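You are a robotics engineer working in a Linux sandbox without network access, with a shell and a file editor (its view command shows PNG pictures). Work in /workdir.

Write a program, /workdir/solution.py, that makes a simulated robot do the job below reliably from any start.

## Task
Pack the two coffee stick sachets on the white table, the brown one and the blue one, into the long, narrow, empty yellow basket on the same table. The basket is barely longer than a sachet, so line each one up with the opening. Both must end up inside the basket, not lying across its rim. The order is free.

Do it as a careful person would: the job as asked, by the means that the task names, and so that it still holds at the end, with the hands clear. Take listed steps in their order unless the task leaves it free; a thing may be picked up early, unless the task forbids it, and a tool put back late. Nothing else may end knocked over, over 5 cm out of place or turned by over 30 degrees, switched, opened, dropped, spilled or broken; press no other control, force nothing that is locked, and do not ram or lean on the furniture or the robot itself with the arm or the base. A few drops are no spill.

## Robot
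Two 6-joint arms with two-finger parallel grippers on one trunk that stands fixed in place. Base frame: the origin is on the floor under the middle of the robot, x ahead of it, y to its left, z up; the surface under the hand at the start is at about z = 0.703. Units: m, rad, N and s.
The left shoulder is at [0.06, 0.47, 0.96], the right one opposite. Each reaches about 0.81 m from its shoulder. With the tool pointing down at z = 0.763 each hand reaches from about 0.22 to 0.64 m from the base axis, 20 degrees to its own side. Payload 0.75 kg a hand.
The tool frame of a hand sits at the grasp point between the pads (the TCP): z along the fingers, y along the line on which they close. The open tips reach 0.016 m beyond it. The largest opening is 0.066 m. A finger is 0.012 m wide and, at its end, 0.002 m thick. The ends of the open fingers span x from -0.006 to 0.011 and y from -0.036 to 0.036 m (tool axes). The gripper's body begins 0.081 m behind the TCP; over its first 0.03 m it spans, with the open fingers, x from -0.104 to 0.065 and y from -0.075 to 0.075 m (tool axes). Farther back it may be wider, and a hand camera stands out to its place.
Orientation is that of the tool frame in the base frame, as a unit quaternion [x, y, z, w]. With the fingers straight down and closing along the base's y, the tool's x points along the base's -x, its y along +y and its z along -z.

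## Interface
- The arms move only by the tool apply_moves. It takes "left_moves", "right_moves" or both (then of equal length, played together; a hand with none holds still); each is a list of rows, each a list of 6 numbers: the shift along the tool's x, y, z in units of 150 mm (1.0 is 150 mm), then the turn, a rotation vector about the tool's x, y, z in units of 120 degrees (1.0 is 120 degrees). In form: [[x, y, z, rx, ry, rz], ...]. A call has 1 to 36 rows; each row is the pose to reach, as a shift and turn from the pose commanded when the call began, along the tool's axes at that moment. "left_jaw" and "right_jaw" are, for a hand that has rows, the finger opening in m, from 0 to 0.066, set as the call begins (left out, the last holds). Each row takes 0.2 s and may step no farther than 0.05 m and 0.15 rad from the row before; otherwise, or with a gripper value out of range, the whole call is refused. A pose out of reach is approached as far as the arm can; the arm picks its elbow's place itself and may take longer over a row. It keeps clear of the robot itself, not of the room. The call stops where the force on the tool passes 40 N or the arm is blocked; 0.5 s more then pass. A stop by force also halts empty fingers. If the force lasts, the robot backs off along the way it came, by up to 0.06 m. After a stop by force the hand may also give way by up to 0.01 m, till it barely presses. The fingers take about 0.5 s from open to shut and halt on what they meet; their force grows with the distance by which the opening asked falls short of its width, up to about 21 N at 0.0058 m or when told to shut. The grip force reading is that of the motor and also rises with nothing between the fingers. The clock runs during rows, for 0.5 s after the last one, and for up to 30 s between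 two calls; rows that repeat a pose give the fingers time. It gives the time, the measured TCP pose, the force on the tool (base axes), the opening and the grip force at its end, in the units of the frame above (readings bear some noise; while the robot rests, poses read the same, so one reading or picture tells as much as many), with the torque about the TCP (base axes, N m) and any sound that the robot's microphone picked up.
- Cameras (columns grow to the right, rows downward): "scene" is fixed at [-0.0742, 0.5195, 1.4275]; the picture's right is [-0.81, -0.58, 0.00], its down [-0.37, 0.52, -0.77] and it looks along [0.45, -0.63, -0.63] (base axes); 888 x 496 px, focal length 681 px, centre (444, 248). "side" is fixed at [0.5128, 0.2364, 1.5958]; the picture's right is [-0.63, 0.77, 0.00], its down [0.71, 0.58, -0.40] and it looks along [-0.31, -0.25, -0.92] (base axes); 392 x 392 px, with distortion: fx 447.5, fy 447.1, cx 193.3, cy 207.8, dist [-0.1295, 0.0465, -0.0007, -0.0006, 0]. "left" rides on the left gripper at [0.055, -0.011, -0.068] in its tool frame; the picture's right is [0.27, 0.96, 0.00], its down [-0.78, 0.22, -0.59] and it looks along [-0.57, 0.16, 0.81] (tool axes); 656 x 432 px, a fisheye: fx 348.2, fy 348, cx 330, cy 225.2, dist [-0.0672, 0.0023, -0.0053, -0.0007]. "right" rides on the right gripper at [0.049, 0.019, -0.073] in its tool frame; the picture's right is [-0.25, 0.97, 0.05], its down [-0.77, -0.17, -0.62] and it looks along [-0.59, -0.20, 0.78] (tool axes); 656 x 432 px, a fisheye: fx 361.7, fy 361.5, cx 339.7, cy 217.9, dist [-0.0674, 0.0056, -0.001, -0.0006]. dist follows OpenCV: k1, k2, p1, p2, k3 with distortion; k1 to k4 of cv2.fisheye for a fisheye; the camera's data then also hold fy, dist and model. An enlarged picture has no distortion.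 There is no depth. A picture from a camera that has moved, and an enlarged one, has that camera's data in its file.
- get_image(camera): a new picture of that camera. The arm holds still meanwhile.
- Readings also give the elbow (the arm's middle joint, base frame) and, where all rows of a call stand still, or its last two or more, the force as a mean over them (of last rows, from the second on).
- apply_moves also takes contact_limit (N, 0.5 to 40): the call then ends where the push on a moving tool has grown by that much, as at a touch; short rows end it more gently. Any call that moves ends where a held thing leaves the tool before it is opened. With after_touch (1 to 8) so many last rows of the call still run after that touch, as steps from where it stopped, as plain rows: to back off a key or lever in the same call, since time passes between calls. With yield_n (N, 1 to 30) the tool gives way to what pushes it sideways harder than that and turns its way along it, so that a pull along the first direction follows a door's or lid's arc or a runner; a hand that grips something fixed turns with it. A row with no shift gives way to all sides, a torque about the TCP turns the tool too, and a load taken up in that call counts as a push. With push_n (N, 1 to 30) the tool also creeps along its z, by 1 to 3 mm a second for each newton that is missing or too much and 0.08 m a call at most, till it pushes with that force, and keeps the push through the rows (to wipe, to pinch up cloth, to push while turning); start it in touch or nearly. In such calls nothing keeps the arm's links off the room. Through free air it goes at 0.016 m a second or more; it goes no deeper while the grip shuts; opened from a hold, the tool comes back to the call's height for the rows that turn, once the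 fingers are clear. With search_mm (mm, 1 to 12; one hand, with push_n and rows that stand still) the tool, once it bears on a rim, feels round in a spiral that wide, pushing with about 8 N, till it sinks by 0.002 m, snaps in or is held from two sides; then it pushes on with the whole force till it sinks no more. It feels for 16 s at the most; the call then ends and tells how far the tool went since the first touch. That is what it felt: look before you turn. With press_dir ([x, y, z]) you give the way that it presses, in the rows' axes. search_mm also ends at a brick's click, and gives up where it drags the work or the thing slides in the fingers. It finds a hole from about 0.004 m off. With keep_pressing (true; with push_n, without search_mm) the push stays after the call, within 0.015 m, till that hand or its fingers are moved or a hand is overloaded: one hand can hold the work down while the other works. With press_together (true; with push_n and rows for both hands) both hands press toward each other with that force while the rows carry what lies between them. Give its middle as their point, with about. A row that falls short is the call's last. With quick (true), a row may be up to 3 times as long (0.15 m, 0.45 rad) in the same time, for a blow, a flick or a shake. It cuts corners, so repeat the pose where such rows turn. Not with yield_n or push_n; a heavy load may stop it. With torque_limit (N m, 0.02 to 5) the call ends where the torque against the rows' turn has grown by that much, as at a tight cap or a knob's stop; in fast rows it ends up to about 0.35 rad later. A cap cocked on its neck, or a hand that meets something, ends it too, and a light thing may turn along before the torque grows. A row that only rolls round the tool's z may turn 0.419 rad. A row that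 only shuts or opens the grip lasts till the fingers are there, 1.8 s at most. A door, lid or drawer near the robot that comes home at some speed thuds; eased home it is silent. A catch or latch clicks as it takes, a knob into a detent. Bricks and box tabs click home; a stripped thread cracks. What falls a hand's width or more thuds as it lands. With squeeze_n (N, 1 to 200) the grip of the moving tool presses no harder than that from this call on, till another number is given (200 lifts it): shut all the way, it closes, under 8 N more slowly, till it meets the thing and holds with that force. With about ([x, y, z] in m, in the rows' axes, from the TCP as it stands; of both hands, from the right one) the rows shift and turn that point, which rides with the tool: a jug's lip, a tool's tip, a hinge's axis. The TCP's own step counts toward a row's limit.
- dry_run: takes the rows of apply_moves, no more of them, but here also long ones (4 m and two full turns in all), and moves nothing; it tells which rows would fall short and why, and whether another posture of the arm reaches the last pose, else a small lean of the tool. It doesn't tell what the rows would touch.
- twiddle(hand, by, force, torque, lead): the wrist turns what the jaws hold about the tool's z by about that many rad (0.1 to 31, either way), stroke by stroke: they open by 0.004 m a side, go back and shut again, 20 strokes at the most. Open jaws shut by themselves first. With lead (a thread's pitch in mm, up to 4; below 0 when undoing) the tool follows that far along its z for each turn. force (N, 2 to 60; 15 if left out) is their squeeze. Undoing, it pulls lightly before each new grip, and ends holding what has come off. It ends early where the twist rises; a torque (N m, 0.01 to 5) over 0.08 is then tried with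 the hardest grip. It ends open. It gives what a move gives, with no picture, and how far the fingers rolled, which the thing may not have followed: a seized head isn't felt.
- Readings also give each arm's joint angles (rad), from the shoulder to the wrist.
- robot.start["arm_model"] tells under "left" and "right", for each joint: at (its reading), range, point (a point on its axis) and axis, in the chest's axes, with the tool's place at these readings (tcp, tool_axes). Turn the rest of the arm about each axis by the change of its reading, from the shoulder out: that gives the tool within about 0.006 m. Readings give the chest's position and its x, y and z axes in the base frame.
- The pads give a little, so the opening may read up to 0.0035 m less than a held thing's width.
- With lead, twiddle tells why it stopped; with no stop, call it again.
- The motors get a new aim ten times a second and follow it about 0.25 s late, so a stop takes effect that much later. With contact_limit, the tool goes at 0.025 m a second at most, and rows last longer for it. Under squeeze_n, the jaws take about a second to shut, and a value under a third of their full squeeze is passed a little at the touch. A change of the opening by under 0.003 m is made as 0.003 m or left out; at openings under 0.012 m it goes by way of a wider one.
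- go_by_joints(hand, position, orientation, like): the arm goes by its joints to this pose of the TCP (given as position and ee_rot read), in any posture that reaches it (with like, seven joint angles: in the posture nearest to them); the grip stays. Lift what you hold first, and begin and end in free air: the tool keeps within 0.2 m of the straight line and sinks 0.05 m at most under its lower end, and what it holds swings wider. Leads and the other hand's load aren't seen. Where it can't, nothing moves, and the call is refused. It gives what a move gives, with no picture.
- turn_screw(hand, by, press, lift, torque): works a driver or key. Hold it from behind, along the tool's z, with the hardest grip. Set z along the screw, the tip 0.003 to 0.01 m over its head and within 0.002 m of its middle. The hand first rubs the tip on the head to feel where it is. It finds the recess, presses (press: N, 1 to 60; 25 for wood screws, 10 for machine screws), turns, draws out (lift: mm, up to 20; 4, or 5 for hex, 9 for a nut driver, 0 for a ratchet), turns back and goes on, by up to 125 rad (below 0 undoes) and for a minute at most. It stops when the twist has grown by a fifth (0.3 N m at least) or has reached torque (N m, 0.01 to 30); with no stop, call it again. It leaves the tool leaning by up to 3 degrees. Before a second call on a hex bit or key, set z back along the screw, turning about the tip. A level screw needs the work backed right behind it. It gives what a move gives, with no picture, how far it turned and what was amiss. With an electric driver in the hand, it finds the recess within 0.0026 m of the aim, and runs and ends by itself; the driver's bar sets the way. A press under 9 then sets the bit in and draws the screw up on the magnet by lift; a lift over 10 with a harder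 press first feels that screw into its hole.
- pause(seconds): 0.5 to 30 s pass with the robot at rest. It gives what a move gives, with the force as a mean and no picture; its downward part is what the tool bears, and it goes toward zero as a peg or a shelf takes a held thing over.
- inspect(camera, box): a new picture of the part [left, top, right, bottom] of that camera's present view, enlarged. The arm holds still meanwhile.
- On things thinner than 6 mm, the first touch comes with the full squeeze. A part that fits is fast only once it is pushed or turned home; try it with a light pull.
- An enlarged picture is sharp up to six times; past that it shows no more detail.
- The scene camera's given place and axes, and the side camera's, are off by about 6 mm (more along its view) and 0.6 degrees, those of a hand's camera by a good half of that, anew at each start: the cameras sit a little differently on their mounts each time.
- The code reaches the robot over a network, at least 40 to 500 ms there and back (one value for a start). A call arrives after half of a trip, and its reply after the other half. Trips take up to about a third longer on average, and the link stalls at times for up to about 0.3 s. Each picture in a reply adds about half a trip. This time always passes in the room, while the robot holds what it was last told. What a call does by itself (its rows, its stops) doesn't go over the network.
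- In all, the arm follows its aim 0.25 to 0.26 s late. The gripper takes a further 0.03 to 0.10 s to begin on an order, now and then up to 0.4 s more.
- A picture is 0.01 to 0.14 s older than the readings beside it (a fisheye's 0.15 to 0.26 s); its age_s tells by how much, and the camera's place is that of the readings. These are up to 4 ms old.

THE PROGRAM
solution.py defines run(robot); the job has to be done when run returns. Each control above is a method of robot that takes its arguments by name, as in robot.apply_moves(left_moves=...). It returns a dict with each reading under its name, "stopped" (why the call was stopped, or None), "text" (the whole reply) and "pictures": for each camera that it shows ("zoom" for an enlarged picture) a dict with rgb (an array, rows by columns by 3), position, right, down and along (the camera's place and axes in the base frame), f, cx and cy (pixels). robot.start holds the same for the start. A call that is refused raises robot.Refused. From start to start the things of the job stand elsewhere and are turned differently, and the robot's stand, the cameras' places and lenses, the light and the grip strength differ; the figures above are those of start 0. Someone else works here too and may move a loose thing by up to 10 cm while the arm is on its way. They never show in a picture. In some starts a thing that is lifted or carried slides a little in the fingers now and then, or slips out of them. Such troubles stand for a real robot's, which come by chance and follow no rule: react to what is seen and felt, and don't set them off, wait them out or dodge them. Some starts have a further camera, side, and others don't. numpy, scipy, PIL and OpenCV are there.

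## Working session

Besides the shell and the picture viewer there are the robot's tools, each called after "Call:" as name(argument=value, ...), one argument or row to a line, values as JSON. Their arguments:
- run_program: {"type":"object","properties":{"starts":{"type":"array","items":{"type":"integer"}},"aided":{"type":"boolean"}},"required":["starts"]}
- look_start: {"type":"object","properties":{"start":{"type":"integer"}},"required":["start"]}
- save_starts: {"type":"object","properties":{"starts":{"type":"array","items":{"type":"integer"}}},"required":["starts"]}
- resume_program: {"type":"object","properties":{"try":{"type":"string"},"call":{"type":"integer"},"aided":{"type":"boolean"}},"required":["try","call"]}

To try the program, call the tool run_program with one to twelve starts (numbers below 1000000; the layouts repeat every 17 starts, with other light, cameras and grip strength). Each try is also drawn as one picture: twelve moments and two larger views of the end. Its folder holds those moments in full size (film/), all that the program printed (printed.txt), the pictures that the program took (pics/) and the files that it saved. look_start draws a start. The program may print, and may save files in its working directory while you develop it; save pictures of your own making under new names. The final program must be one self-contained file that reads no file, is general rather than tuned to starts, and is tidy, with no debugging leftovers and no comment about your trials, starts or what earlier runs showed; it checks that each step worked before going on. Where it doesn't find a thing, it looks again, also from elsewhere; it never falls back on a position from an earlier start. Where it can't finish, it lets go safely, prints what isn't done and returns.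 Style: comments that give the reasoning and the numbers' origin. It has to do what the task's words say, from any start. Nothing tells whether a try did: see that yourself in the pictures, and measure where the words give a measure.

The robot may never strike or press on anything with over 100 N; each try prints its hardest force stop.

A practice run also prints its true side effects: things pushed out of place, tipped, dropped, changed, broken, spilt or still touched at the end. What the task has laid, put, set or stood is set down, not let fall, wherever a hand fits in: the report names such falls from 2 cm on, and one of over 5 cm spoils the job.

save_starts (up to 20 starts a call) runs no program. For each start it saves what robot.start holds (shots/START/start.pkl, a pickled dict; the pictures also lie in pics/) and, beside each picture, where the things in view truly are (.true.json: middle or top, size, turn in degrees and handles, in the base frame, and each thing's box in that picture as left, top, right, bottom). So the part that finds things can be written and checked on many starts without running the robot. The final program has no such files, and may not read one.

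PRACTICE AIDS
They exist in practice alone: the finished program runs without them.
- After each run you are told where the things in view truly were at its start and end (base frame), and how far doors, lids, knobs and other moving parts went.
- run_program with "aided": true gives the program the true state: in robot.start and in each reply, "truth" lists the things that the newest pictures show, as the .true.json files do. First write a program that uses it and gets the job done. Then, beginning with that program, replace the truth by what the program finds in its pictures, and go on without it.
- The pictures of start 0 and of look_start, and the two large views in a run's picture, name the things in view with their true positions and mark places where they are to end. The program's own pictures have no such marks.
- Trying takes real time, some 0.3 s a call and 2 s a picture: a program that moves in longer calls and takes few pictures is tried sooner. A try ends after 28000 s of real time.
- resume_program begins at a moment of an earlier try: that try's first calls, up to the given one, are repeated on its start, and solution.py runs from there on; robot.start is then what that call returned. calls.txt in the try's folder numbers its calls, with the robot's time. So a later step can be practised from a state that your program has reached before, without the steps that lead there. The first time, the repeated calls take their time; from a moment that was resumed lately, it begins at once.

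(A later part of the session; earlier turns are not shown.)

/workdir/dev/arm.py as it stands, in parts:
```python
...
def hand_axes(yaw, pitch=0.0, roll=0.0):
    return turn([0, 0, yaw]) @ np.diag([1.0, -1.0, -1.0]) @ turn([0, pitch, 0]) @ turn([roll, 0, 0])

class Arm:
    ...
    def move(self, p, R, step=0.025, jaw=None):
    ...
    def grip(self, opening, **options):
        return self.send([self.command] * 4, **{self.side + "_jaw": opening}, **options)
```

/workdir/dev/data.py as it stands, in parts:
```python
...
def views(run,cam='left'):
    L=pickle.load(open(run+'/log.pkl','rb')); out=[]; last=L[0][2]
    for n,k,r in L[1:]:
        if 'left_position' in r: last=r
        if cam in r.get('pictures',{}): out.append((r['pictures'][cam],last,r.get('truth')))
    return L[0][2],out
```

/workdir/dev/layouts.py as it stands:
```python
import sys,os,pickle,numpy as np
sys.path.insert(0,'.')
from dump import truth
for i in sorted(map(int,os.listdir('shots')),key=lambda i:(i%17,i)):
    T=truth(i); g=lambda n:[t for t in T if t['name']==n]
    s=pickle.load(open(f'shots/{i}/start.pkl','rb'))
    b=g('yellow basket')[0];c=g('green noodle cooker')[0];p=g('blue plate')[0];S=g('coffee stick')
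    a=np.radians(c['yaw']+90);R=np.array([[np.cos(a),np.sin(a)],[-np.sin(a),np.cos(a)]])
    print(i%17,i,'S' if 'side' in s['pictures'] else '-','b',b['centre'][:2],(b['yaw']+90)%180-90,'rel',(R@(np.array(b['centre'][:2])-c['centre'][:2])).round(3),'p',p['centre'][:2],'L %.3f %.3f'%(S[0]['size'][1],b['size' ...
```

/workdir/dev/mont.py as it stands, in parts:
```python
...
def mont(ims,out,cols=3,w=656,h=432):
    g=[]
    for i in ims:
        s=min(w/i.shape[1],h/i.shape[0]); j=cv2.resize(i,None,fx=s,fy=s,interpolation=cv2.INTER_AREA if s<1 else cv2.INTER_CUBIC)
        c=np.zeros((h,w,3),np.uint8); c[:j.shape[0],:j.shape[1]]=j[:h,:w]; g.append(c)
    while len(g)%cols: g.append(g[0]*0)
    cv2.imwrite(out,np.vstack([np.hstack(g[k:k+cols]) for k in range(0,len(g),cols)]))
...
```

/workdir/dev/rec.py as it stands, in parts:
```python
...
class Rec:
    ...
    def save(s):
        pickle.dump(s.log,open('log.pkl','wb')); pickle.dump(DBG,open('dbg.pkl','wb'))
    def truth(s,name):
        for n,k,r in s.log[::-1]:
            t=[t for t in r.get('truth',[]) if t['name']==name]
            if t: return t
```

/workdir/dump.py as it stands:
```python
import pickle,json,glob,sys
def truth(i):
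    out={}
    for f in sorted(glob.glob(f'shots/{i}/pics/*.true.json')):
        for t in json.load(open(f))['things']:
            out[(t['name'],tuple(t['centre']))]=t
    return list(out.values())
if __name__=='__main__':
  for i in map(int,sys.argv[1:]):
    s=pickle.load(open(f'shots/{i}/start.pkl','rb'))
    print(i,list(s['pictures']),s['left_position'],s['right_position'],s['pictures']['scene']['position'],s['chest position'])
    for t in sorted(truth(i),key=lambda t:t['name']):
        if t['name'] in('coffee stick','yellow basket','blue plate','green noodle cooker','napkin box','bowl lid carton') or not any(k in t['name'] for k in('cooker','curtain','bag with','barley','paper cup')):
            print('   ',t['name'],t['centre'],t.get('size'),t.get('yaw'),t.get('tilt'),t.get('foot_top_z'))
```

```bash
cd /workdir && cat dev/rec.py dev/off.py dev/data.py dev/t3.py dev/mont.py; sed -n '/^def run/,$p' dev/explore2.py
```

```text
import pickle
DBG=[]
np.set_printoptions(precision=4, suppress=True, linewidth=200)
class Rec:
    def __init__(s,robot):
        s.r=robot; s.start=robot.start; s.Refused=robot.Refused; s.log=[('start',{},robot.start)]
    def __getattr__(s,n):
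        def f(**k):
            r=getattr(s.r,n)(**k); s.log.append((n,k,r)); return r
        return f
    def save(s):
        pickle.dump(s.log,open('log.pkl','wb')); pickle.dump(DBG,open('dbg.pkl','wb'))
    def truth(s,name):
        for n,k,r in s.log[::-1]:
            t=[t for t in r.get('truth',[]) if t['name']==name]
            if t: return t
from data import *
import types
G=types.ModuleType('G'); exec(open('/workdir/dev/arm.py').read()+open('/workdir/dev/vis.py').read(),G.__dict__)
class Fake:
    def __init__(s,st): s.start=st
def draw(m,v,k=1):
    im=cv2.resize(np.clip(v.image,0,255).astype(np.uint8)[...,::-1],None,fx=k,fy=k,interpolation=cv2.INTER_CUBIC)
    for th,rays,out in v.sightings:
        P=m.seen_from(v,th); a,b,_=G.outline(P)
        B=np.vstack([np.linspace(x,y,8) for x,y in zip(P[a],P[b])])
        cv2.polylines(im,[np.round(((v.pixels(B)+.5)*k-.5)*16).astype(np.int32)],True,(255,0,255),1,cv2.LINE_AA,4)
        miss=m.misses(v,th,rays,out)[0]
        for p,e in zip(v.pixels(rays),miss): cv2.circle(im,tuple(np.round((p+.5)*k-.5).astype(int).tolist()),1,(0,255,0) if abs(e)<1.5 else (0,0,255),-1)
    return im
def tr(T,n): return [t for t in T if t['name']==n]
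def build(run,order=(3,4,0,1,2,5,6,7),cls=None):
    st,V=views(run); arm=G.Arm(Fake(st),'left'); m=(cls or G.Model)(arm,st['pictures']['left']); m.st=st
    if hasattr(m,'setup'): m.setup()
    w=G.table_white(V[0][0]['rgb']); T0=None
    for i in order:
        p,rd,T=V[i]; arm.read(rd); v=G.View(p,arm.q,arm.opening,w); v.T=T; ren=[]
        mv=lambda n:T0 and tr(T,n) and tr(T0,n) and np.abs(np.subtract(tr(T,n)[0]['centre'],tr(T0,n)[0]['centre'])).max()>0.003
        if mv('yellow basket'): ren+=['basket']
        if mv('blue plate'): ren+=['plate','brown','blue']
        m.add(v,fingers=i in(3,4),renew=ren); T0=T
    return m
import pickle,glob,numpy as np,cv2,sys,re
sys.path.insert(0,'/workdir/dev')
from mont import mont
np.set_printoptions(precision=3, suppress=True, linewidth=220)
RUNS=sorted(glob.glob('/workdir/runs/003_*')+glob.glob('/workdir/runs/006_*'),key=lambda s:int(s.split('start')[1]))
def views(run,cam='left'):
    L=pickle.load(open(run+'/log.pkl','rb')); out=[]; last=L[0][2]
    for n,k,r in L[1:]:
        if 'left_position' in r: last=r
        if cam in r.get('pictures',{}): out.append((r['pictures'][cam],last,r.get('truth')))
    return L[0][2],out
from off import *
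from multiprocessing import Pool
class M(G.Model):
    
    def setup(s): s.sh=s.unknowns([0.184,0.067,0.02,1.083,0.626,0.5,0.09,0.22,0.05],[.01,.01,.005,.02,.02,.02,.03,.04,.03])
    def place_thing(s,view,kind,mask):
        t=G.Model.place_thing(s,view,kind,mask); f=t.shape
        def shape(v):
            g=v[-9:]; G.SACHET[1:]=g[:2]; G.BASKET[:]=g[3:6]; G.SHAPE.update(edge=g[2],corner=g[6],plate=g[7],foot=g[8])
            if kind=='basket':
                G.BASKET_POINTS=G.basket_points()
            elif kind!='plate': G.SACHET_POINTS=G.sachet_points()
            return f(v[:-9])
        t.shape=shape; t.slots=np.r_[t.slots,s.sh]; return t
def one(run):
    m=build(run,cls=M if len(sys.argv)>1 else None); V=m.values; T=m.views[-2].T+m.views[-3].T+m.st['truth']
    b=(tr(m.views[-1].T,'yellow basket')+tr(T,'yellow basket'))[0]; p=tr(T,'blue plate')[0]; S=tr(T,'coffee stick')[:2]
    off=np.r_[V[m.things['plate'].slots][:2]-p['centre'][:2],V[m.table][0]-p['foot_top_z'][0]]
    f=lambda a,s='%4.1f':' '.join(s%x for x in np.atleast_1d(a))
    o=run[-2:]+' off '+f(off*1e3)+' sc%% %4.1f %4.1f'%(100*(V[m.length][0]*1.083/b['size'][0]-1),100*(V[m.radius][0]*2/p['size'][0]-1))
    B=V[m.things['basket'].slots]; o+=' b '+f((B[:2]-b['centre'][:2]-off[:2])*1e3)+' %4.1f'%((np.degrees(B[2])-b['yaw']+90)%180-90)
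    for k in ('brown','blue'):
        s=V[m.things[k].slots]; t=min(S,key=lambda t:np.linalg.norm(s[:3]-off-t['centre']))
        o+=' |'+f((s[:3]-off-t['centre'])*1e3)+' %2.0f %2.0f/%d'%((np.degrees(s[3])-t['yaw'])%180-90,np.degrees(np.arccos(G.sachet_axes(s)[2,2])),t['tilt'])
    W=np.array([V[v.slots[15:]] for v in m.views]); o+=' wob '+f(W.std(0)*1e3,'%.1f')+' offs '+f(V[m.offsets]*1e3,'%.0f')
    return o,(V[m.sh] if hasattr(m,'sh') else 0),[draw(m,v) for v in m.views]
with Pool(2) as P: R=P.map(one,[r for r in RUNS if r[-2:]!='32'])
for r in R: print(r[0])
if len(sys.argv)>1: print(np.median([r[1] for r in R],0),np.std([r[1] for r in R],0))
pickle.dump([r[2] for r in R],open('/tmp/ims.pkl','wb'))
import cv2,sys,numpy as np
def mont(ims,out,cols=3,w=656,h=432):
    g=[]
    for i in ims:
        s=min(w/i.shape[1],h/i.shape[0]); j=cv2.resize(i,None,fx=s,fy=s,interpolation=cv2.INTER_AREA if s<1 else cv2.INTER_CUBIC)
        c=np.zeros((h,w,3),np.uint8); c[:j.shape[0],:j.shape[1]]=j[:h,:w]; g.append(c)
    while len(g)%cols: g.append(g[0]*0)
    cv2.imwrite(out,np.vstack([np.hstack(g[k:k+cols]) for k in range(0,len(g),cols)]))
if __name__=='__main__':
    mont([cv2.imread(f) for f in sys.argv[2:]],'/workdir/pics/m.png',int(sys.argv[1]))
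def run(robot):
    r=Rec(robot)
    try:
        A=np.array
        right=Arm(r,'right'); a=Arm(r,'left')
        right.move(A([0.25,right.p[1]-0.02,1.06]),right.R)
        right.move(A([0.2,-0.25,1.08]),right.R)
        pl=A(r.truth('blue plate')[0]['centre']); bk=A(r.truth('yellow basket')[0]['centre'])
        look=lambda:r.get_image(camera='left')
        a.move(A([0.34,pl[1]+0.03,0.98]),hand_axes(np.pi*0.9))
        a.move(A([0.34,pl[1]+0.03,0.98]),hand_axes(0))
        a.settle(A([pl[0]+0.02,pl[1]-0.05,0.93]),hand_axes(0,0.3),0.003); look()
        a.settle(pl+[0.03,0.05,0.12],hand_axes(0,0.15,-0.25),0.003); look()
        a.settle(pl+[0.03,-0.04,0.12],hand_axes(0,0.15,0.15),0.003); look()
        pl=A(r.truth('blue plate')[0]['centre'])
        a.settle(pl+[0.03,0,0.09],hand_axes(0,0.2)); look()
        a.grip(0.02); look()
        s=max(r.truth('coffee stick'),key=lambda t:t['centre'][2]); yaw=np.radians((s['yaw']+90+45)%180-45)
        a.settle(A(s['centre'])+[0,0,0.07],hand_axes(yaw),jaw=0.04)
        a.settle(A(s['centre'])+[0,0,0.045],hand_axes(yaw),step=0.008); look()
        a.move(pl+[0,0,0.13],hand_axes(0))
        b=r.truth('yellow basket')[0]; bk=A(b['centre']); yaw=np.radians((b['yaw']+90)%180-90)
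        a.settle(bk+[0.0,0.04,0.12],hand_axes(yaw,0.3,0.0),jaw=0.066); look()
        a.settle(bk+[0.0,0.03,0.07],hand_axes(yaw,0.0,0.0),jaw=0.022,step=0.008); look()
    finally: r.save()
```

```bash
cd /workdir/dev && export OMP_NUM_THREADS=1 OPENBLAS_NUM_THREADS=1 && time python t3.py && python - <<'E'
import pickle
from mont import mont
I=pickle.load(open('/tmp/ims.pkl','rb'))
mont(I[0],'/workdir/pics/m.png',3,560,370)
E
cat ../shots/0/pics/*scene.true.json | head -c 2500
```

```text
t0 off  0.1 -0.6  3.5 sc% -0.4 -1.4 b -0.4  0.1  0.3 |-1.9 -0.6  3.4  1 38/10 | 0.7 -5.5  8.4 -2 98/5 wob 0.2 0.4 0.7 1.7 5.6 1.4 offs -1 -9 0 7 7 -45 0 -9 24
t6 off  0.7  4.0  1.1 sc% -3.2 -1.7 b  1.7  0.7  1.5 |-0.7  0.2  4.1  0 29/12 |-1.3  0.6  6.9  2 38/0 wob 0.4 0.5 1.0 3.6 2.6 3.0 offs 0 -1 -3 -22 20 22 -20 3 -13
11 off  8.6  0.2 -4.1 sc% -0.8 -1.1 b -1.1 -0.8 -0.7 | 0.5 -0.8  3.3  0  2/6 |-0.2 -0.6  2.1 -0  4/6 wob 0.2 0.5 0.4 2.1 2.6 1.6 offs 0 6 -4 0 -43 -10 4 -9 5
19 off 13.0 -5.4  9.5 sc% -5.5  0.4 b 35.6 -8.0 -88.0 | 2.7  0.5  8.5  0 20/6 | 2.5  1.4  6.3  1 10/6 wob 1.1 1.0 0.6 8.0 6.7 6.5 offs 1 -19 -20 -31 -14 46 -25 -10 -27
20 off -5.2 -8.4  0.7 sc% -1.4 -2.4 b -3.1  0.9  0.6 |-1.6 -1.3  3.6 -0 33/6 |-1.6 -1.3  2.4  0 22/4 wob 0.4 0.6 0.4 3.0 5.1 2.1 offs -4 4 -8 66 13 -21 -13 -2 11
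21 off  9.0  7.8 -5.3 sc% -0.6 -1.0 b  3.0  1.7  1.4 |-0.0 -1.3  3.5  1  3/5 |-1.7 -1.5  2.8  0 10/5 wob 0.3 0.7 0.4 3.7 2.6 3.1 offs -1 16 -10 -46 -18 -9 -1 -4 5
22 off  9.5  5.8 -1.9 sc% -0.8 -1.3 b  2.3 -0.7  0.6 |-1.0 -0.9  2.5 -0 41/20 |-0.9 -0.4  1.5  1 33/7 wob 0.3 0.4 0.1 2.5 1.9 1.7 offs 0 2 -0 -28 -34 14 1 -0 -8
24 off  3.7  6.4 -7.7 sc% -1.8 -1.7 b -0.3 -0.7 -0.2 |-0.6 -0.8  2.2  1  9/7 |-0.6 -1.0  3.6  0  6/7 wob 0.4 0.3 0.4 2.0 1.9 1.6 offs 0 8 9 -18 -22 -6 -1 6 4
25 off -4.9 -4.8 -5.6 sc% -1.1 -1.8 b -1.8 -0.9  0.2 | 0.1 -1.2  3.8 -1 38/6 |-0.9 -0.8  0.7 -0 26/6 wob 0.3 0.6 0.3 4.1 1.9 0.7 offs -2 9 -2 42 1 28 -4 4 -16
26 off  9.0 10.5 -4.3 sc% -0.6 -0.7 b  2.9  0.6  1.3 |-0.8 -0.5  4.1  1 39/6 |-1.5 -1.1  2.4  1 11/3 wob 0.5 0.2 0.5 2.2 3.5 2.4 offs -1 1 5 -49 -36 7 5 8 -4
29 off  5.5 10.2 -8.9 sc% -0.5 -1.1 b  3.4 -1.3  1.6 |-0.5 -0.2  1.6  2 38/24 |-1.2 -0.9  0.7  2 26/6 wob 0.5 1.2 1.0 3.0 2.2 5.2 offs 3 26 -12 -52 -6 -12 2 16 6
30 off -4.3 -3.7  3.7 sc%  0.5 -0.9 b -0.9 -1.4 -0.2 |-0.4 -0.4  1.7  0 35/6 |-1.0  0.8  2.4 -3  4/6 wob 0.4 0.1 0.6 2.4 3.7 2.2 offs -1 -11 -5 24 28 -12 0 -13 7
31 off  7.0  3.9 -1.6 sc% -0.3 -1.1 b  1.4 -1.1  0.4 |-1.9 -1.1  2.6 -0 35/5 |-2.2 -1.1  1.4 -0 16/5 wob 0.3 0.5 0.2 2.4 3.7 1.9 offs 1 0 2 -23 -29 22 -7 2 -13
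33 off  4.2  3.1 -6.9 sc% -0.3  0.6 b  3.0  1.6  1.3 | 0.5  0.0  0.6  2 29/6 |-2.2  0.6 -1.3 -1 26/6 wob 0.1 0.7 0.1 3.2 2.1 2.6 offs 1 9 6 -23 -35 -16 1 5 9
{"time_s": 0.0, "things": [{"name": "coffee stick", "centre": [0.383, 0.123, 0.721], "size": [0.021, 0.113, 0.008], "yaw": -80.0, "tilt": 10, "foot_top_z": [0.713, 0.73], "box": [294, 367, 373, 402]}, {"name": "yellow basket", "centre": [0.366, -0.005, 0.731], "size": [0.123, 0.071, 0.057], "yaw": -25.0, "tilt": 0, "foot_top_z": [0.703, 0.76], "box": [363, 282, 443, 375]}, {"name": "coffee stick", "centre": [0.386, 0.151, 0.717], "size": [0.021, 0.113, 0.008], "yaw": 148.0, "tilt": 5, "foot_top_z": [0.708, 0.725], "box": [272, 383, 358, 416]}, {"name": "green noodle cooker cook key", "centre": [0.406, -0.132, 0.963], "handles": [[0.406, -0.132, 0.965]], "moves": "slides", "axis": [0.0, 0.0, -1.0], "now": -0.0, "shut_open": [0.0, 0.003], "box": [417, 134, 438, 146]}, {"name": "green noodle cooker water key", "centre": [0.407, -0.187, 0.963], "handles": [[0.407, -0.187, 0.965]], "moves": "slides", "axis": [0.0, 0.0, -1.0], "now": -0.0, "shut_open": [0.0, 0.003], "box": [458, 115, 468, 126]}, {"name": "green noodle cooker stop key", "centre": [0.408, -0.242, 0.963], "handles": [[0.408, -0.242, 0.965]], "moves": "slides", "axis": [0.0, 0.0, -1.0], "now": -0.0, "shut_open": [0.0, 0.003], "box": [462, 100, 489, 117]}, {"name": "green noodle cooker", "centre": [0.427, -0.187, 0.831], "size": [0.214, 0.406, 0.257], "yaw": -89.0, "tilt": 0, "foot_top_z": [0.703, 0.959], "box": [289, 82, 582, 343]}, {"name": "blue plate", "centre": [0.388, 0.141, 0.712], "size": [0.165, 0.165, 0.019], "yaw": -161.0, "tilt": 0, "foot_top_z": [0.703, 0.722], "box": [257, 346, 384, 447]}, {"name": "green noodle cooker tank", "centre": [0.573, -0.184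, 0.85], "size": [0.094, 0.094, 0.235], "yaw": -89.0, "tilt": 0, "foot_top_z": [0.733, 0.968], "box": [331, 83, 383, 227]}, {"name": "bowl lid carton", "centre": [0.654, 0.13, 1.075], "size": [0.247, 0.208, 0.187], "yaw": -179.0, "tilt": 0, "foot_top_z": [0.982, 1.169], "box": [0, 0, 277, 202]}, {"name": "napkin box", "centre": [0.664, 0.13, 0.843], "size": [0.211, 0.221, 0.279], "yaw": -179.0, "tilt": 0, "foot_top_z": [0.703, 0.982], "box": [83, 152, 295, 333]}, {"name": "blackout curtain", "centre": [0.364, 0.663, 1.229], "corners": [[-0.08, 0.655, 2.413], [0.806, 0.67, 0.222], [0.806, 0.673, 0.137], [-0.08, 0.655, 2.413]], "top_z": 2.419, "own_corners": [[0.804, 0.669, 0.052], [-0.042, 0.656, 0.047], [-0.08, 0.655, 2.413], [0.767, 0.671, 2.419]], "lies_open": 0.01}, {"name": "paper cup carton", "centre": [0.721, -0.189, 0.944], "size": [0
real	0m18.981s
user	0m32.469s
sys	0m0.479s
```

View /workdir/pics/m.png

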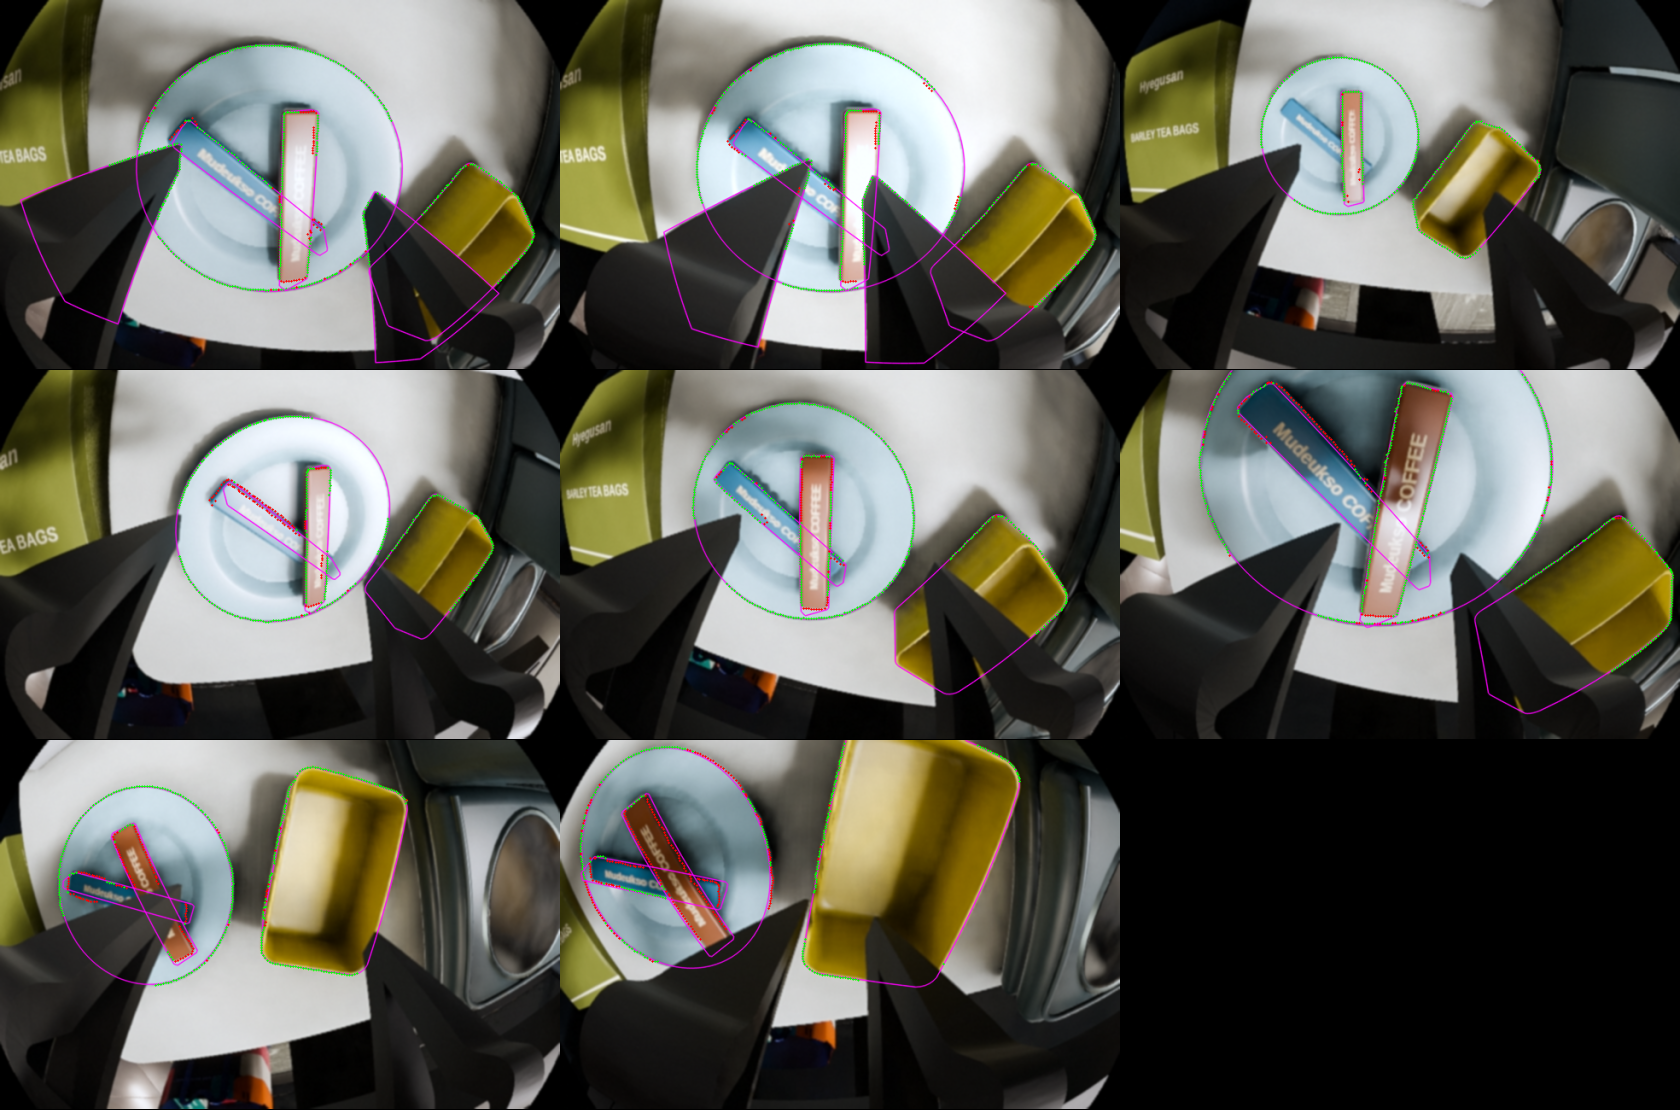

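View /workdir/start0/pics/000_scene.png

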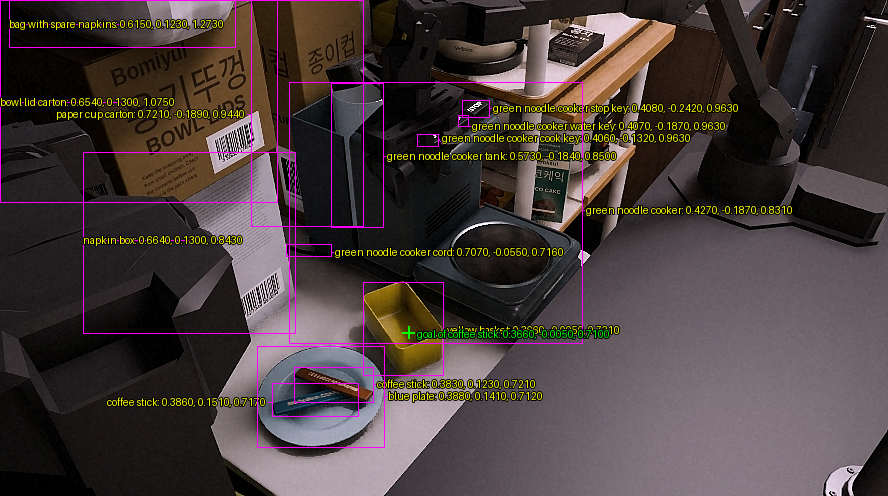

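```bash
cd /workdir && ls runs/003_start0 runs/003_start0/film; python dev/layouts.py 2>/dev/null | head -20; python - <<'E'
import cv2,glob
for f in sorted(glob.glob('/workdir/runs/003_start0/film/*')): print(f, cv2.imread(f).shape)
E
```

```text
runs/003_start0:
calls.txt
dbg.pkl
film
film.png
log.pkl
pics
printed.txt
solution.py

runs/003_start0/film:
00_0s.png
01_7s.png
02_13s.png
03_18s.png
04_24s.png
05_29s.png
06_41s.png
07_46s.png
08_52s.png
09_57s.png
10_63s.png
11_66s.png
0 0 S b [0.366, -0.005] -25.0 rel [-0.058  0.183] p [0.388, 0.141] L 0.113 1.088 [(10, 10), (58, 5)]
0 17 S b [0.366, -0.005] -25.0 rel [-0.058  0.183] p [0.388, 0.141] L 0.113 1.088 [(10, 10), (58, 5)]
0 34 S b [0.366, -0.005] -25.0 rel [-0.058  0.182] p [0.388, 0.141] L 0.113 1.088 [(10, 10), (58, 5)]
0 1003 S b [0.366, -0.005] -25.0 rel [-0.058  0.183] p [0.388, 0.141] L 0.113 1.088 [(10, 10), (58, 5)]
1 1 S b [0.375, 0.01] 9.0 rel [-0.11   0.172] p [0.424, 0.195] L 0.126 1.079 [(6, 6), (6, 6)]
1 18 S b [0.375, 0.01] 9.0 rel [-0.11   0.172] p [0.424, 0.195] L 0.126 1.079 [(6, 6), (6, 6)]
1 35 S b [0.375, 0.01] 9.0 rel [-0.11   0.172] p [0.424, 0.196] L 0.126 1.079 [(6, 6), (6, 6)]
1 1004 S b [0.375, 0.01] 9.0 rel [-0.11   0.172] p [0.424, 0.195] L 0.126 1.079 [(6, 6), (6, 6)]
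2 2 S b [0.402, -0.048] 3.0 rel [-0.018  0.186] p [0.394, 0.1] L 0.127 1.087 [(3, 6), (3, 6)]
2 19 S b [0.402, -0.048] 3.0 rel [-0.018  0.186] p [0.394, 0.1] L 0.127 1.087 [(3, 6), (3, 6)]
3 3 S b [0.399, -0.049] -2.0 rel [-0.02   0.167] p [0.383, 0.105] L 0.129 1.085 [(-16, 6), (-11, 4)]
3 20 S b [0.399, -0.049] -2.0 rel [-0.02   0.167] p [0.383, 0.105] L 0.129 1.085 [(-16, 6), (-11, 4)]
3 50000 S b [0.399, -0.049] -2.0 rel [-0.02   0.167] p [0.383, 0.105] L 0.129 1.085 [(-16, 6), (-11, 4)]
4 4 S b [0.44, 0.058] 12.0 rel [0.025 0.205] p [0.346, 0.203] L 0.128 1.078 [(24, 5), (40, 5)]
4 21 S b [0.44, 0.058] 12.0 rel [0.025 0.205] p [0.346, 0.203] L 0.128 1.078 [(24, 5), (40, 5)]
4 50001 S b [0.44, 0.058] 12.0 rel [0.025 0.205] p [0.346, 0.203] L 0.128 1.078 [(24, 5), (40, 5)]
5 5 S b [0.365, -0.003] -3.0 rel [-0.086  0.187] p [0.383, 0.183] L 0.112 1.089 [(-19, 20), (-23, 7)]
5 22 S b [0.365, -0.003] -3.0 rel [-0.086  0.187] p [0.383, 0.183] L 0.112 1.089 [(-19, 20), (-23, 7)]
5 50002 S b [0.365, -0.003] -3.0 rel [-0.086  0.187] p [0.383, 0.183] L 0.112 1.089 [(-19, 20), (-23, 7)]
6 6 S b [0.441, -0.005] -2.0 rel [-0.082  0.171] p [0.471, 0.157] L 0.112 1.080 [(3, 12), (2, 0)]
/workdir/runs/003_start0/film/00_0s.png (400, 640, 3)
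/workdir/runs/003_start0/film/01_7s.png (400, 640, 3)
/workdir/runs/003_start0/film/02_13s.png (400, 640, 3)
/workdir/runs/003_start0/film/03_18s.png (400, 640, 3)
/workdir/runs/003_start0/film/04_24s.png (400, 640, 3)
/workdir/runs/003_start0/film/05_29s.png (400, 640, 3)
/workdir/runs/003_start0/film/06_41s.png (400, 640, 3)
/workdir/runs/003_start0/film/07_46s.png (400, 640, 3)
/workdir/runs/003_start0/film/08_52s.png (400, 640, 3)
/workdir/runs/003_start0/film/09_57s.png (400, 640, 3)
/workdir/runs/003_start0/film/10_63s.png (400, 640, 3)
/workdir/runs/003_start0/film/11_66s.png (400, 640, 3)
```

```bash
cd /workdir && python dev/mont.py 2 runs/003_start0/film/11_66s.png runs/003_start0/film/08_52s.png $(ls runs/003_start6/film/11*) $(ls runs/006_start30/film/11*); python dev/layouts.py | awk '!s[$1]++'
```

```text
0 0 S b [0.366, -0.005] -25.0 rel [-0.058  0.183] p [0.388, 0.141] L 0.113 1.088 [(10, 10), (58, 5)]
1 1 S b [0.375, 0.01] 9.0 rel [-0.11   0.172] p [0.424, 0.195] L 0.126 1.079 [(6, 6), (6, 6)]
2 2 S b [0.402, -0.048] 3.0 rel [-0.018  0.186] p [0.394, 0.1] L 0.127 1.087 [(3, 6), (3, 6)]
3 3 S b [0.399, -0.049] -2.0 rel [-0.02   0.167] p [0.383, 0.105] L 0.129 1.085 [(-16, 6), (-11, 4)]
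4 4 S b [0.44, 0.058] 12.0 rel [0.025 0.205] p [0.346, 0.203] L 0.128 1.078 [(24, 5), (40, 5)]
5 5 S b [0.365, -0.003] -3.0 rel [-0.086  0.187] p [0.383, 0.183] L 0.112 1.089 [(-19, 20), (-23, 7)]
6 6 S b [0.441, -0.005] -2.0 rel [-0.082  0.171] p [0.471, 0.157] L 0.112 1.080 [(3, 12), (2, 0)]
7 7 S b [0.413, -0.016] -10.0 rel [-0.066  0.189] p [0.429, 0.122] L 0.117 1.085 [(9, 7), (9, 7)]
8 8 S b [0.435, -0.047] 5.0 rel [-0.041  0.175] p [0.442, 0.128] L 0.122 1.082 [(-6, 6), (-6, 6)]
9 9 S b [0.421, 0.071] 9.0 rel [-0.023  0.179] p [0.375, 0.253] L 0.119 1.084 [(-8, 6), (42, 3)]
10 10 S b [0.424, -0.044] -7.0 rel [0.011 0.199] p [0.386, 0.102] L 0.126 1.079 [(2, 6), (2, 6)]
11 11 S b [0.388, -0.008] -20.0 rel [-0.048  0.179] p [0.411, 0.17] L 0.116 1.086 [(10, 6), (7, 6)]
12 12 S b [0.361, 0.029] 3.0 rel [-0.068  0.19 ] p [0.397, 0.175] L 0.113 1.080 [(-11, 24), (-11, 6)]
13 13 S b [0.405, 0.071] 1.0 rel [-0.032  0.201] p [0.361, 0.237] L 0.113 1.080 [(-20, 6), (-6, 6)]
14 14 S b [0.368, 0.028] 6.0 rel [-0.026  0.183] p [0.348, 0.207] L 0.116 1.086 [(-2, 5), (47, 5)]
15 15 S b [0.505, -0.058] 14.0 rel [0.028 0.174] p [0.441, 0.115] L 0.112 1.080 [(-11, 13), (-11, 0)]
16 16 S b [0.471, 0.022] 20.0 rel [0.035 0.174] p [0.366, 0.175] L 0.117 1.077 [(-3, 6), (72, 6)]
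```

View /workdir/pics/m.png

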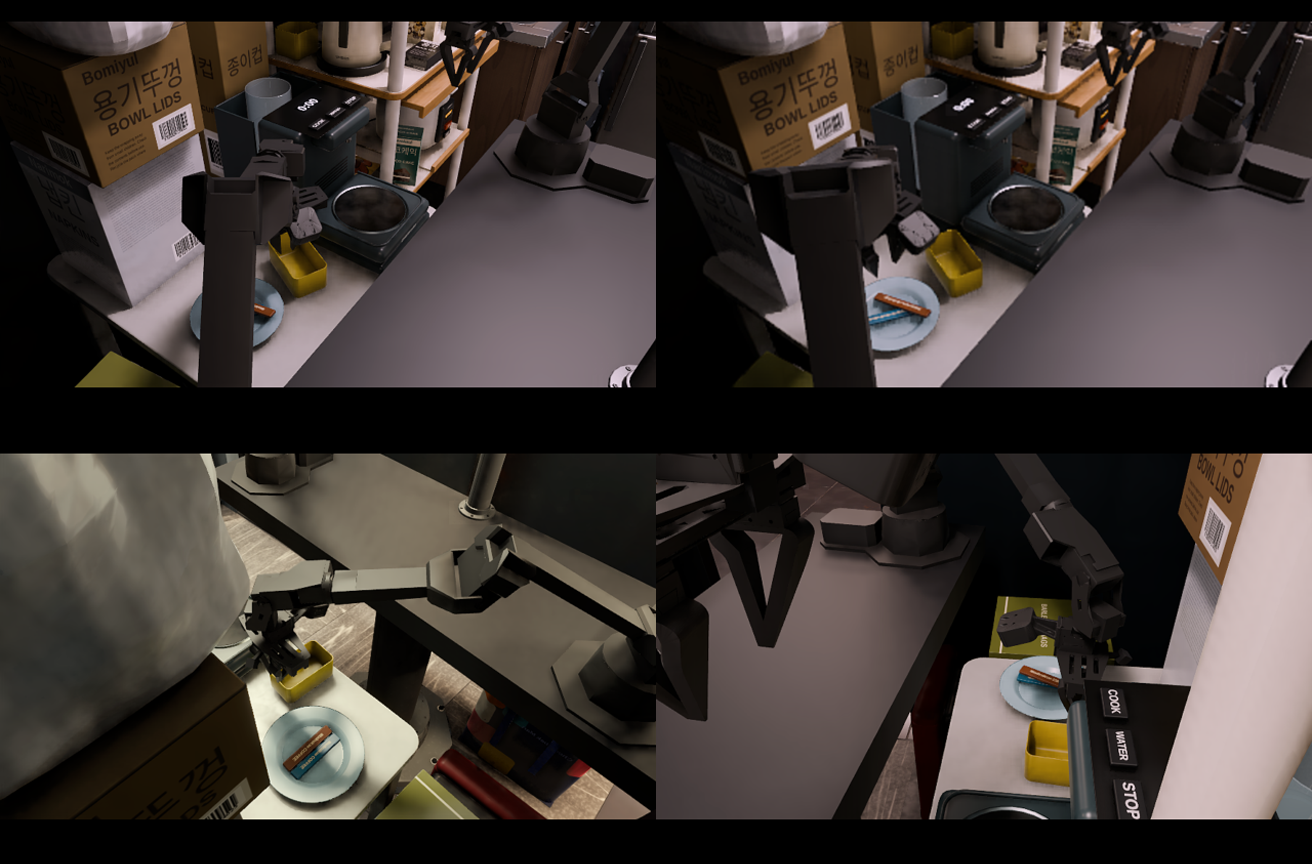

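```bash
cd /workdir && cat dev/arm.py dev/rec.py > solution.py && cat >> solution.py <<'E'
def run(robot):
    r=Rec(robot)
    try:
        A=np.array
        right=Arm(r,'right'); a=Arm(r,'left')
        right.move(A([0.25,right.p[1]-0.02,1.06]),right.R)
        right.move(A([0.2,-0.25,1.08]),right.R)
        pl=A(r.truth('blue plate')[0]['centre']); bk=A(r.truth('yellow basket')[0]['centre'])
        a.move(A([0.30,0.27,0.98]),hand_axes(np.pi*0.9))
        a.move(A([0.33,0.24,0.85]),hand_axes(np.radians(140)),jaw=0.022)
        r.get_image(camera='scene')
        a.grip(0.066)
        r.get_image(camera='scene')
        a.move(A([0.34,0.2,0.98]),hand_axes(np.radians(140)))
        a.move(A([0.34,0.2,0.98]),hand_axes(0))
        a.move(pl+[0.0,0.02,0.08],hand_axes(0,0.15,-0.5)); r.get_image(camera='left')
        r.inspect(camera='left',box=[200,40,480,260])
        a.move(pl+[0.0,0.0,0.15],hand_axes(0,0.3,-0.7)); r.get_image(camera='left')
        a.move(bk+[-0.02,0.04,0.12],hand_axes(0,0.6,-0.2)); r.get_image(camera='left')
    finally: r.save()
E
```

```text
(no output)
```

Call:
run_program(
  starts=[0],
  aided=true,
)

```text
start 0: the program ran to its end; ended at 26 s after 16 calls; force stops 0; side effects: none; picture: runs/007_start0/film.png
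truly, at the start (base frame, m): coffee stick middle [0.383, 0.123, 0.721], turned -80.0 degrees; yellow basket middle [0.366, -0.005, 0.731], turned -25.0 degrees; coffee stick middle [0.386, 0.151, 0.717], turned 148.0 degrees; green noodle cooker cook key middle [0.406, -0.132, 0.963], slid to -0.0 (shut 0.0, open 0.003); green noodle cooker water key middle [0.407, -0.187, 0.963], slid to -0.0 (shut 0.0, open 0.003); green noodle cooker stop key middle [0.408, -0.242, 0.963], slid to -0.0 (shut 0.0, open 0.003); green noodle cooker middle [0.427, -0.187, 0.831], turned -89.0 degrees; blue plate middle [0.388, 0.141, 0.712], turned -161.0 degrees; green noodle cooker tank middle [0.573, -0.184, 0.85], turned -89.0 degrees; bowl lid carton middle [0.654, 0.13, 1.075], turned -179.0 degrees; napkin box middle [0.664, 0.13, 0.843], turned -179.0 degrees; blackout curtain middle [0.364, 0.663, 1.229], its own corners [[0.804, 0.669, 0.052], [-0.042, 0.656, 0.047], [-0.08, 0.655, 2.413], [0.767, 0.671, 2.419]], 1% lying open; paper cup carton middle [0.721, -0.189, 0.944], turned -89.0 degrees; bulk barley tea box middle [0.38, 0.408, 0.562], turned -81.0 degrees; bag with spare napkins middle [0.615, 0.123, 1.273]; green noodle cooker cord middle [0.707, -0.055, 0.716]
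truly, at the end (base frame, m): coffee stick middle [0.383, 0.123, 0.721], turned -80.0 degrees; yellow basket middle [0.366, -0.005, 0.731], turned -25.0 degrees; coffee stick middle [0.386, 0.151, 0.717], turned 148.0 degrees; blue plate middle [0.388, 0.141, 0.712], turned -161.0 degrees; green noodle cooker stop key middle [0.408, -0.242, 0.963], slid to -0.0 (shut 0.0, open 0.003); green noodle cooker water key middle [0.407, -0.187, 0.963], slid to -0.0 (shut 0.0, open 0.003); green noodle cooker cook key middle [0.406, -0.132, 0.963], slid to -0.0 (shut 0.0, open 0.003); green noodle cooker middle [0.427, -0.187, 0.831], turned -89.0 degrees; kettle switch middle [0.439, -0.471, 0.977], turned to 0.0 degrees (shut 0.0, open 14.0); electric kettle middle [0.515, -0.449, 1.03], turned -164.0 degrees; kettle lid middle [0.536, -0.444, 1.108], turned to -0.0 degrees (shut 0.0, open 82.0); black tea box middle [0.406, -0.555, 0.953], turned -179.0 degrees; kettle base middle [0.539, -0.442, 0.95], turned -164.0 degrees; bulk barley tea box middle [0.38, 0.408, 0.562], turned -81.0 degrees; green noodle cooker tank middle [0.573, -0.184, 0.85], turned -89.0 degrees; napkin box middle [0.664, 0.13, 0.843], turned -179.0 degrees
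truly, parts that move: green noodle cooker cook key slides from 0 (shut) to 3 (open) mm: -0 at the start, -0 to -0 on the way, -0 at the end; green noodle cooker water key slides from 0 (shut) to 3 (open) mm: -0 at the start, -0 to -0 on the way, -0 at the end; green noodle cooker stop key slides from 0 (shut) to 3 (open) mm: -0 at the start, -0 to -0 on the way, -0 at the end; kettle switch turns from 0 (shut) to 14 (open) degrees: 0 at the start, 0 to 0 on the way, 0 at the end; kettle lid turns from 0 (shut) to 82 (open) degrees: -0 at the start, -0 to -0 on the way, -0 at the end
```

```bash
cd /workdir/dev && python - <<'E'
from data import *
from scipy.spatial.transform import Rotation
run='/workdir/runs/007_start0'
st,V=views(run,'scene'); ims=[]
for p,rd,T in V:
    im=(255*(p['rgb'][...,::-1]/255.)**0.6).astype(np.uint8).copy(); R=Rotation.from_quat(rd['left_ee_rot']).as_matrix()
    def px(t):
        d=np.array(rd['left_position'])+R@t-p['position']; return (int(p['cx']+p['f']*(d@p['right'])/(d@p['along'])),int(p['cy']+p['f']*(d@p['down'])/(d@p['along'])))
    for z in (0.016,-0.081,-0.111,-0.16):
        for y in (-.075,-.05,0,.05,.075): cv2.circle(im,px([0,y,z]),2,(0,255,0),-1)
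    c=px([0,0,-0.08]); ims.append(im[max(c[1]-150,0):c[1]+130,max(c[0]-200,0):c[0]+200])
ims+= [v[0]['rgb'][...,::-1] for v in views(run,'zoom')[1]+views(run)[1]]
mont(ims,'/workdir/pics/m.png',3,600,400)
E
```

```text
(no output)
```

View /workdir/pics/m.png

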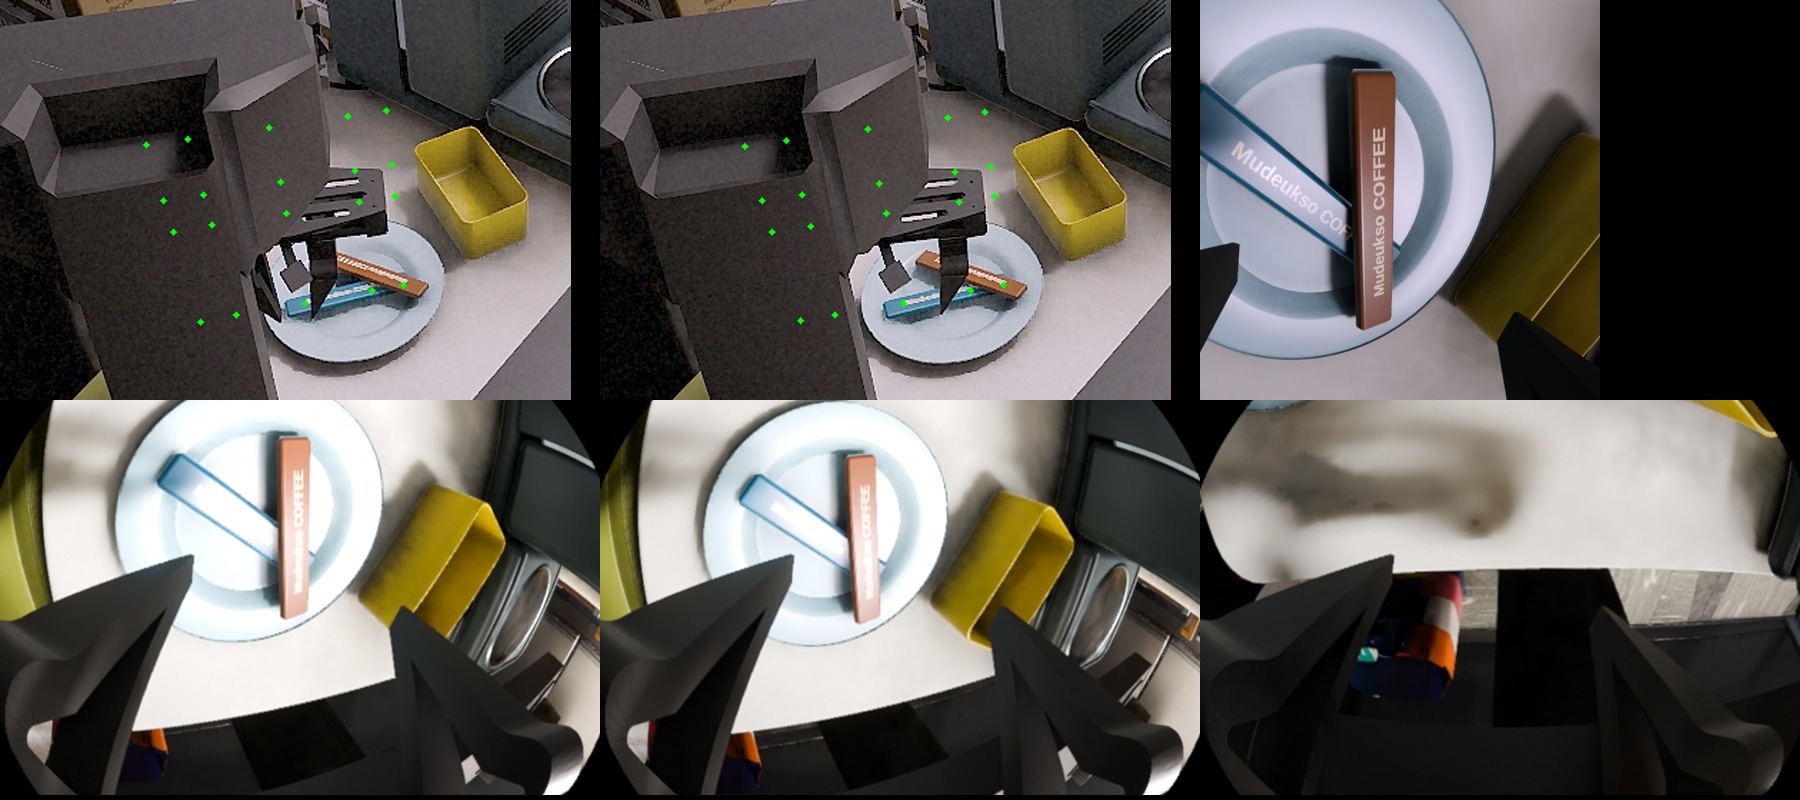

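```bash
cd /workdir/dev && python - <<'E'
from data import *
run='/workdir/runs/007_start0'
L=pickle.load(open(run+'/log.pkl','rb')); D=pickle.load(open(run+'/dbg.pkl','rb'))
print(np.array(L[0][2]['arm_model']['left']['range']).T)
for d in D[-4:]: print(d['p'],d['err'],d['rerr'],d['want'],d['dq'])
for n,k,r in L[-8:]:
    if n=='apply_moves': print(len(k['left_moves']),r['left_joint angles'],r['stopped'],[l for l in r['text'].split('\n') if not re.match(r'(left|right|chest|time)[_ ]',l)])
E
```

```text
[[-3.054 -1.815  0.     0.035 -3.054 -1.833 -3.054]
 [ 3.054  1.222  0.     3.107  3.054  2.199  3.054]]
[0.34 0.2  0.98] [ 0.002 -0.001  0.002] [-0.002  0.002 -0.004] [-0.008 -0.001 -0.004 -0.001  0.001 -2.448] [-0.01   0.004 -0.017  0.001  0.01  -2.456]
[0.388 0.161 0.792] [-0.004  0.007  0.025] [0.066 0.035 0.049] [-0.149  0.326  0.36   0.948 -0.944 -1.026] [-0.133  0.248  0.344  0.622 -0.877 -0.637]
[0.388 0.141 0.862] [ 0.004  0.021 -0.026] [0.221 0.138 0.11 ] [-0.015 -0.084  0.097  0.748 -0.051 -0.833] [ 0.005 -0.04   0.001  0.013 -0.028 -0.005]
[0.346 0.035 0.851] [-0.111  0.036 -0.08 ] [ 0.271  0.682 -0.169] [ 0.516  0.155 -0.279 -1.464  0.181  1.592] [ 0.48   0.283 -0.337 -0.524  0.473  0.699]
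22 [0.764, 0.133, 0.0, 1.667, 0.002, 1.342, -2.381] None []
9 [0.632, 0.38, 0.0, 2.011, 0.627, 0.463, -3.021] None []
4 [0.637, 0.34, 0.0, 2.011, 0.635, 0.438, -3.021] None []
8 [1.117, 0.623, 0.0, 1.676, 0.113, 0.909, -2.325] None []
```

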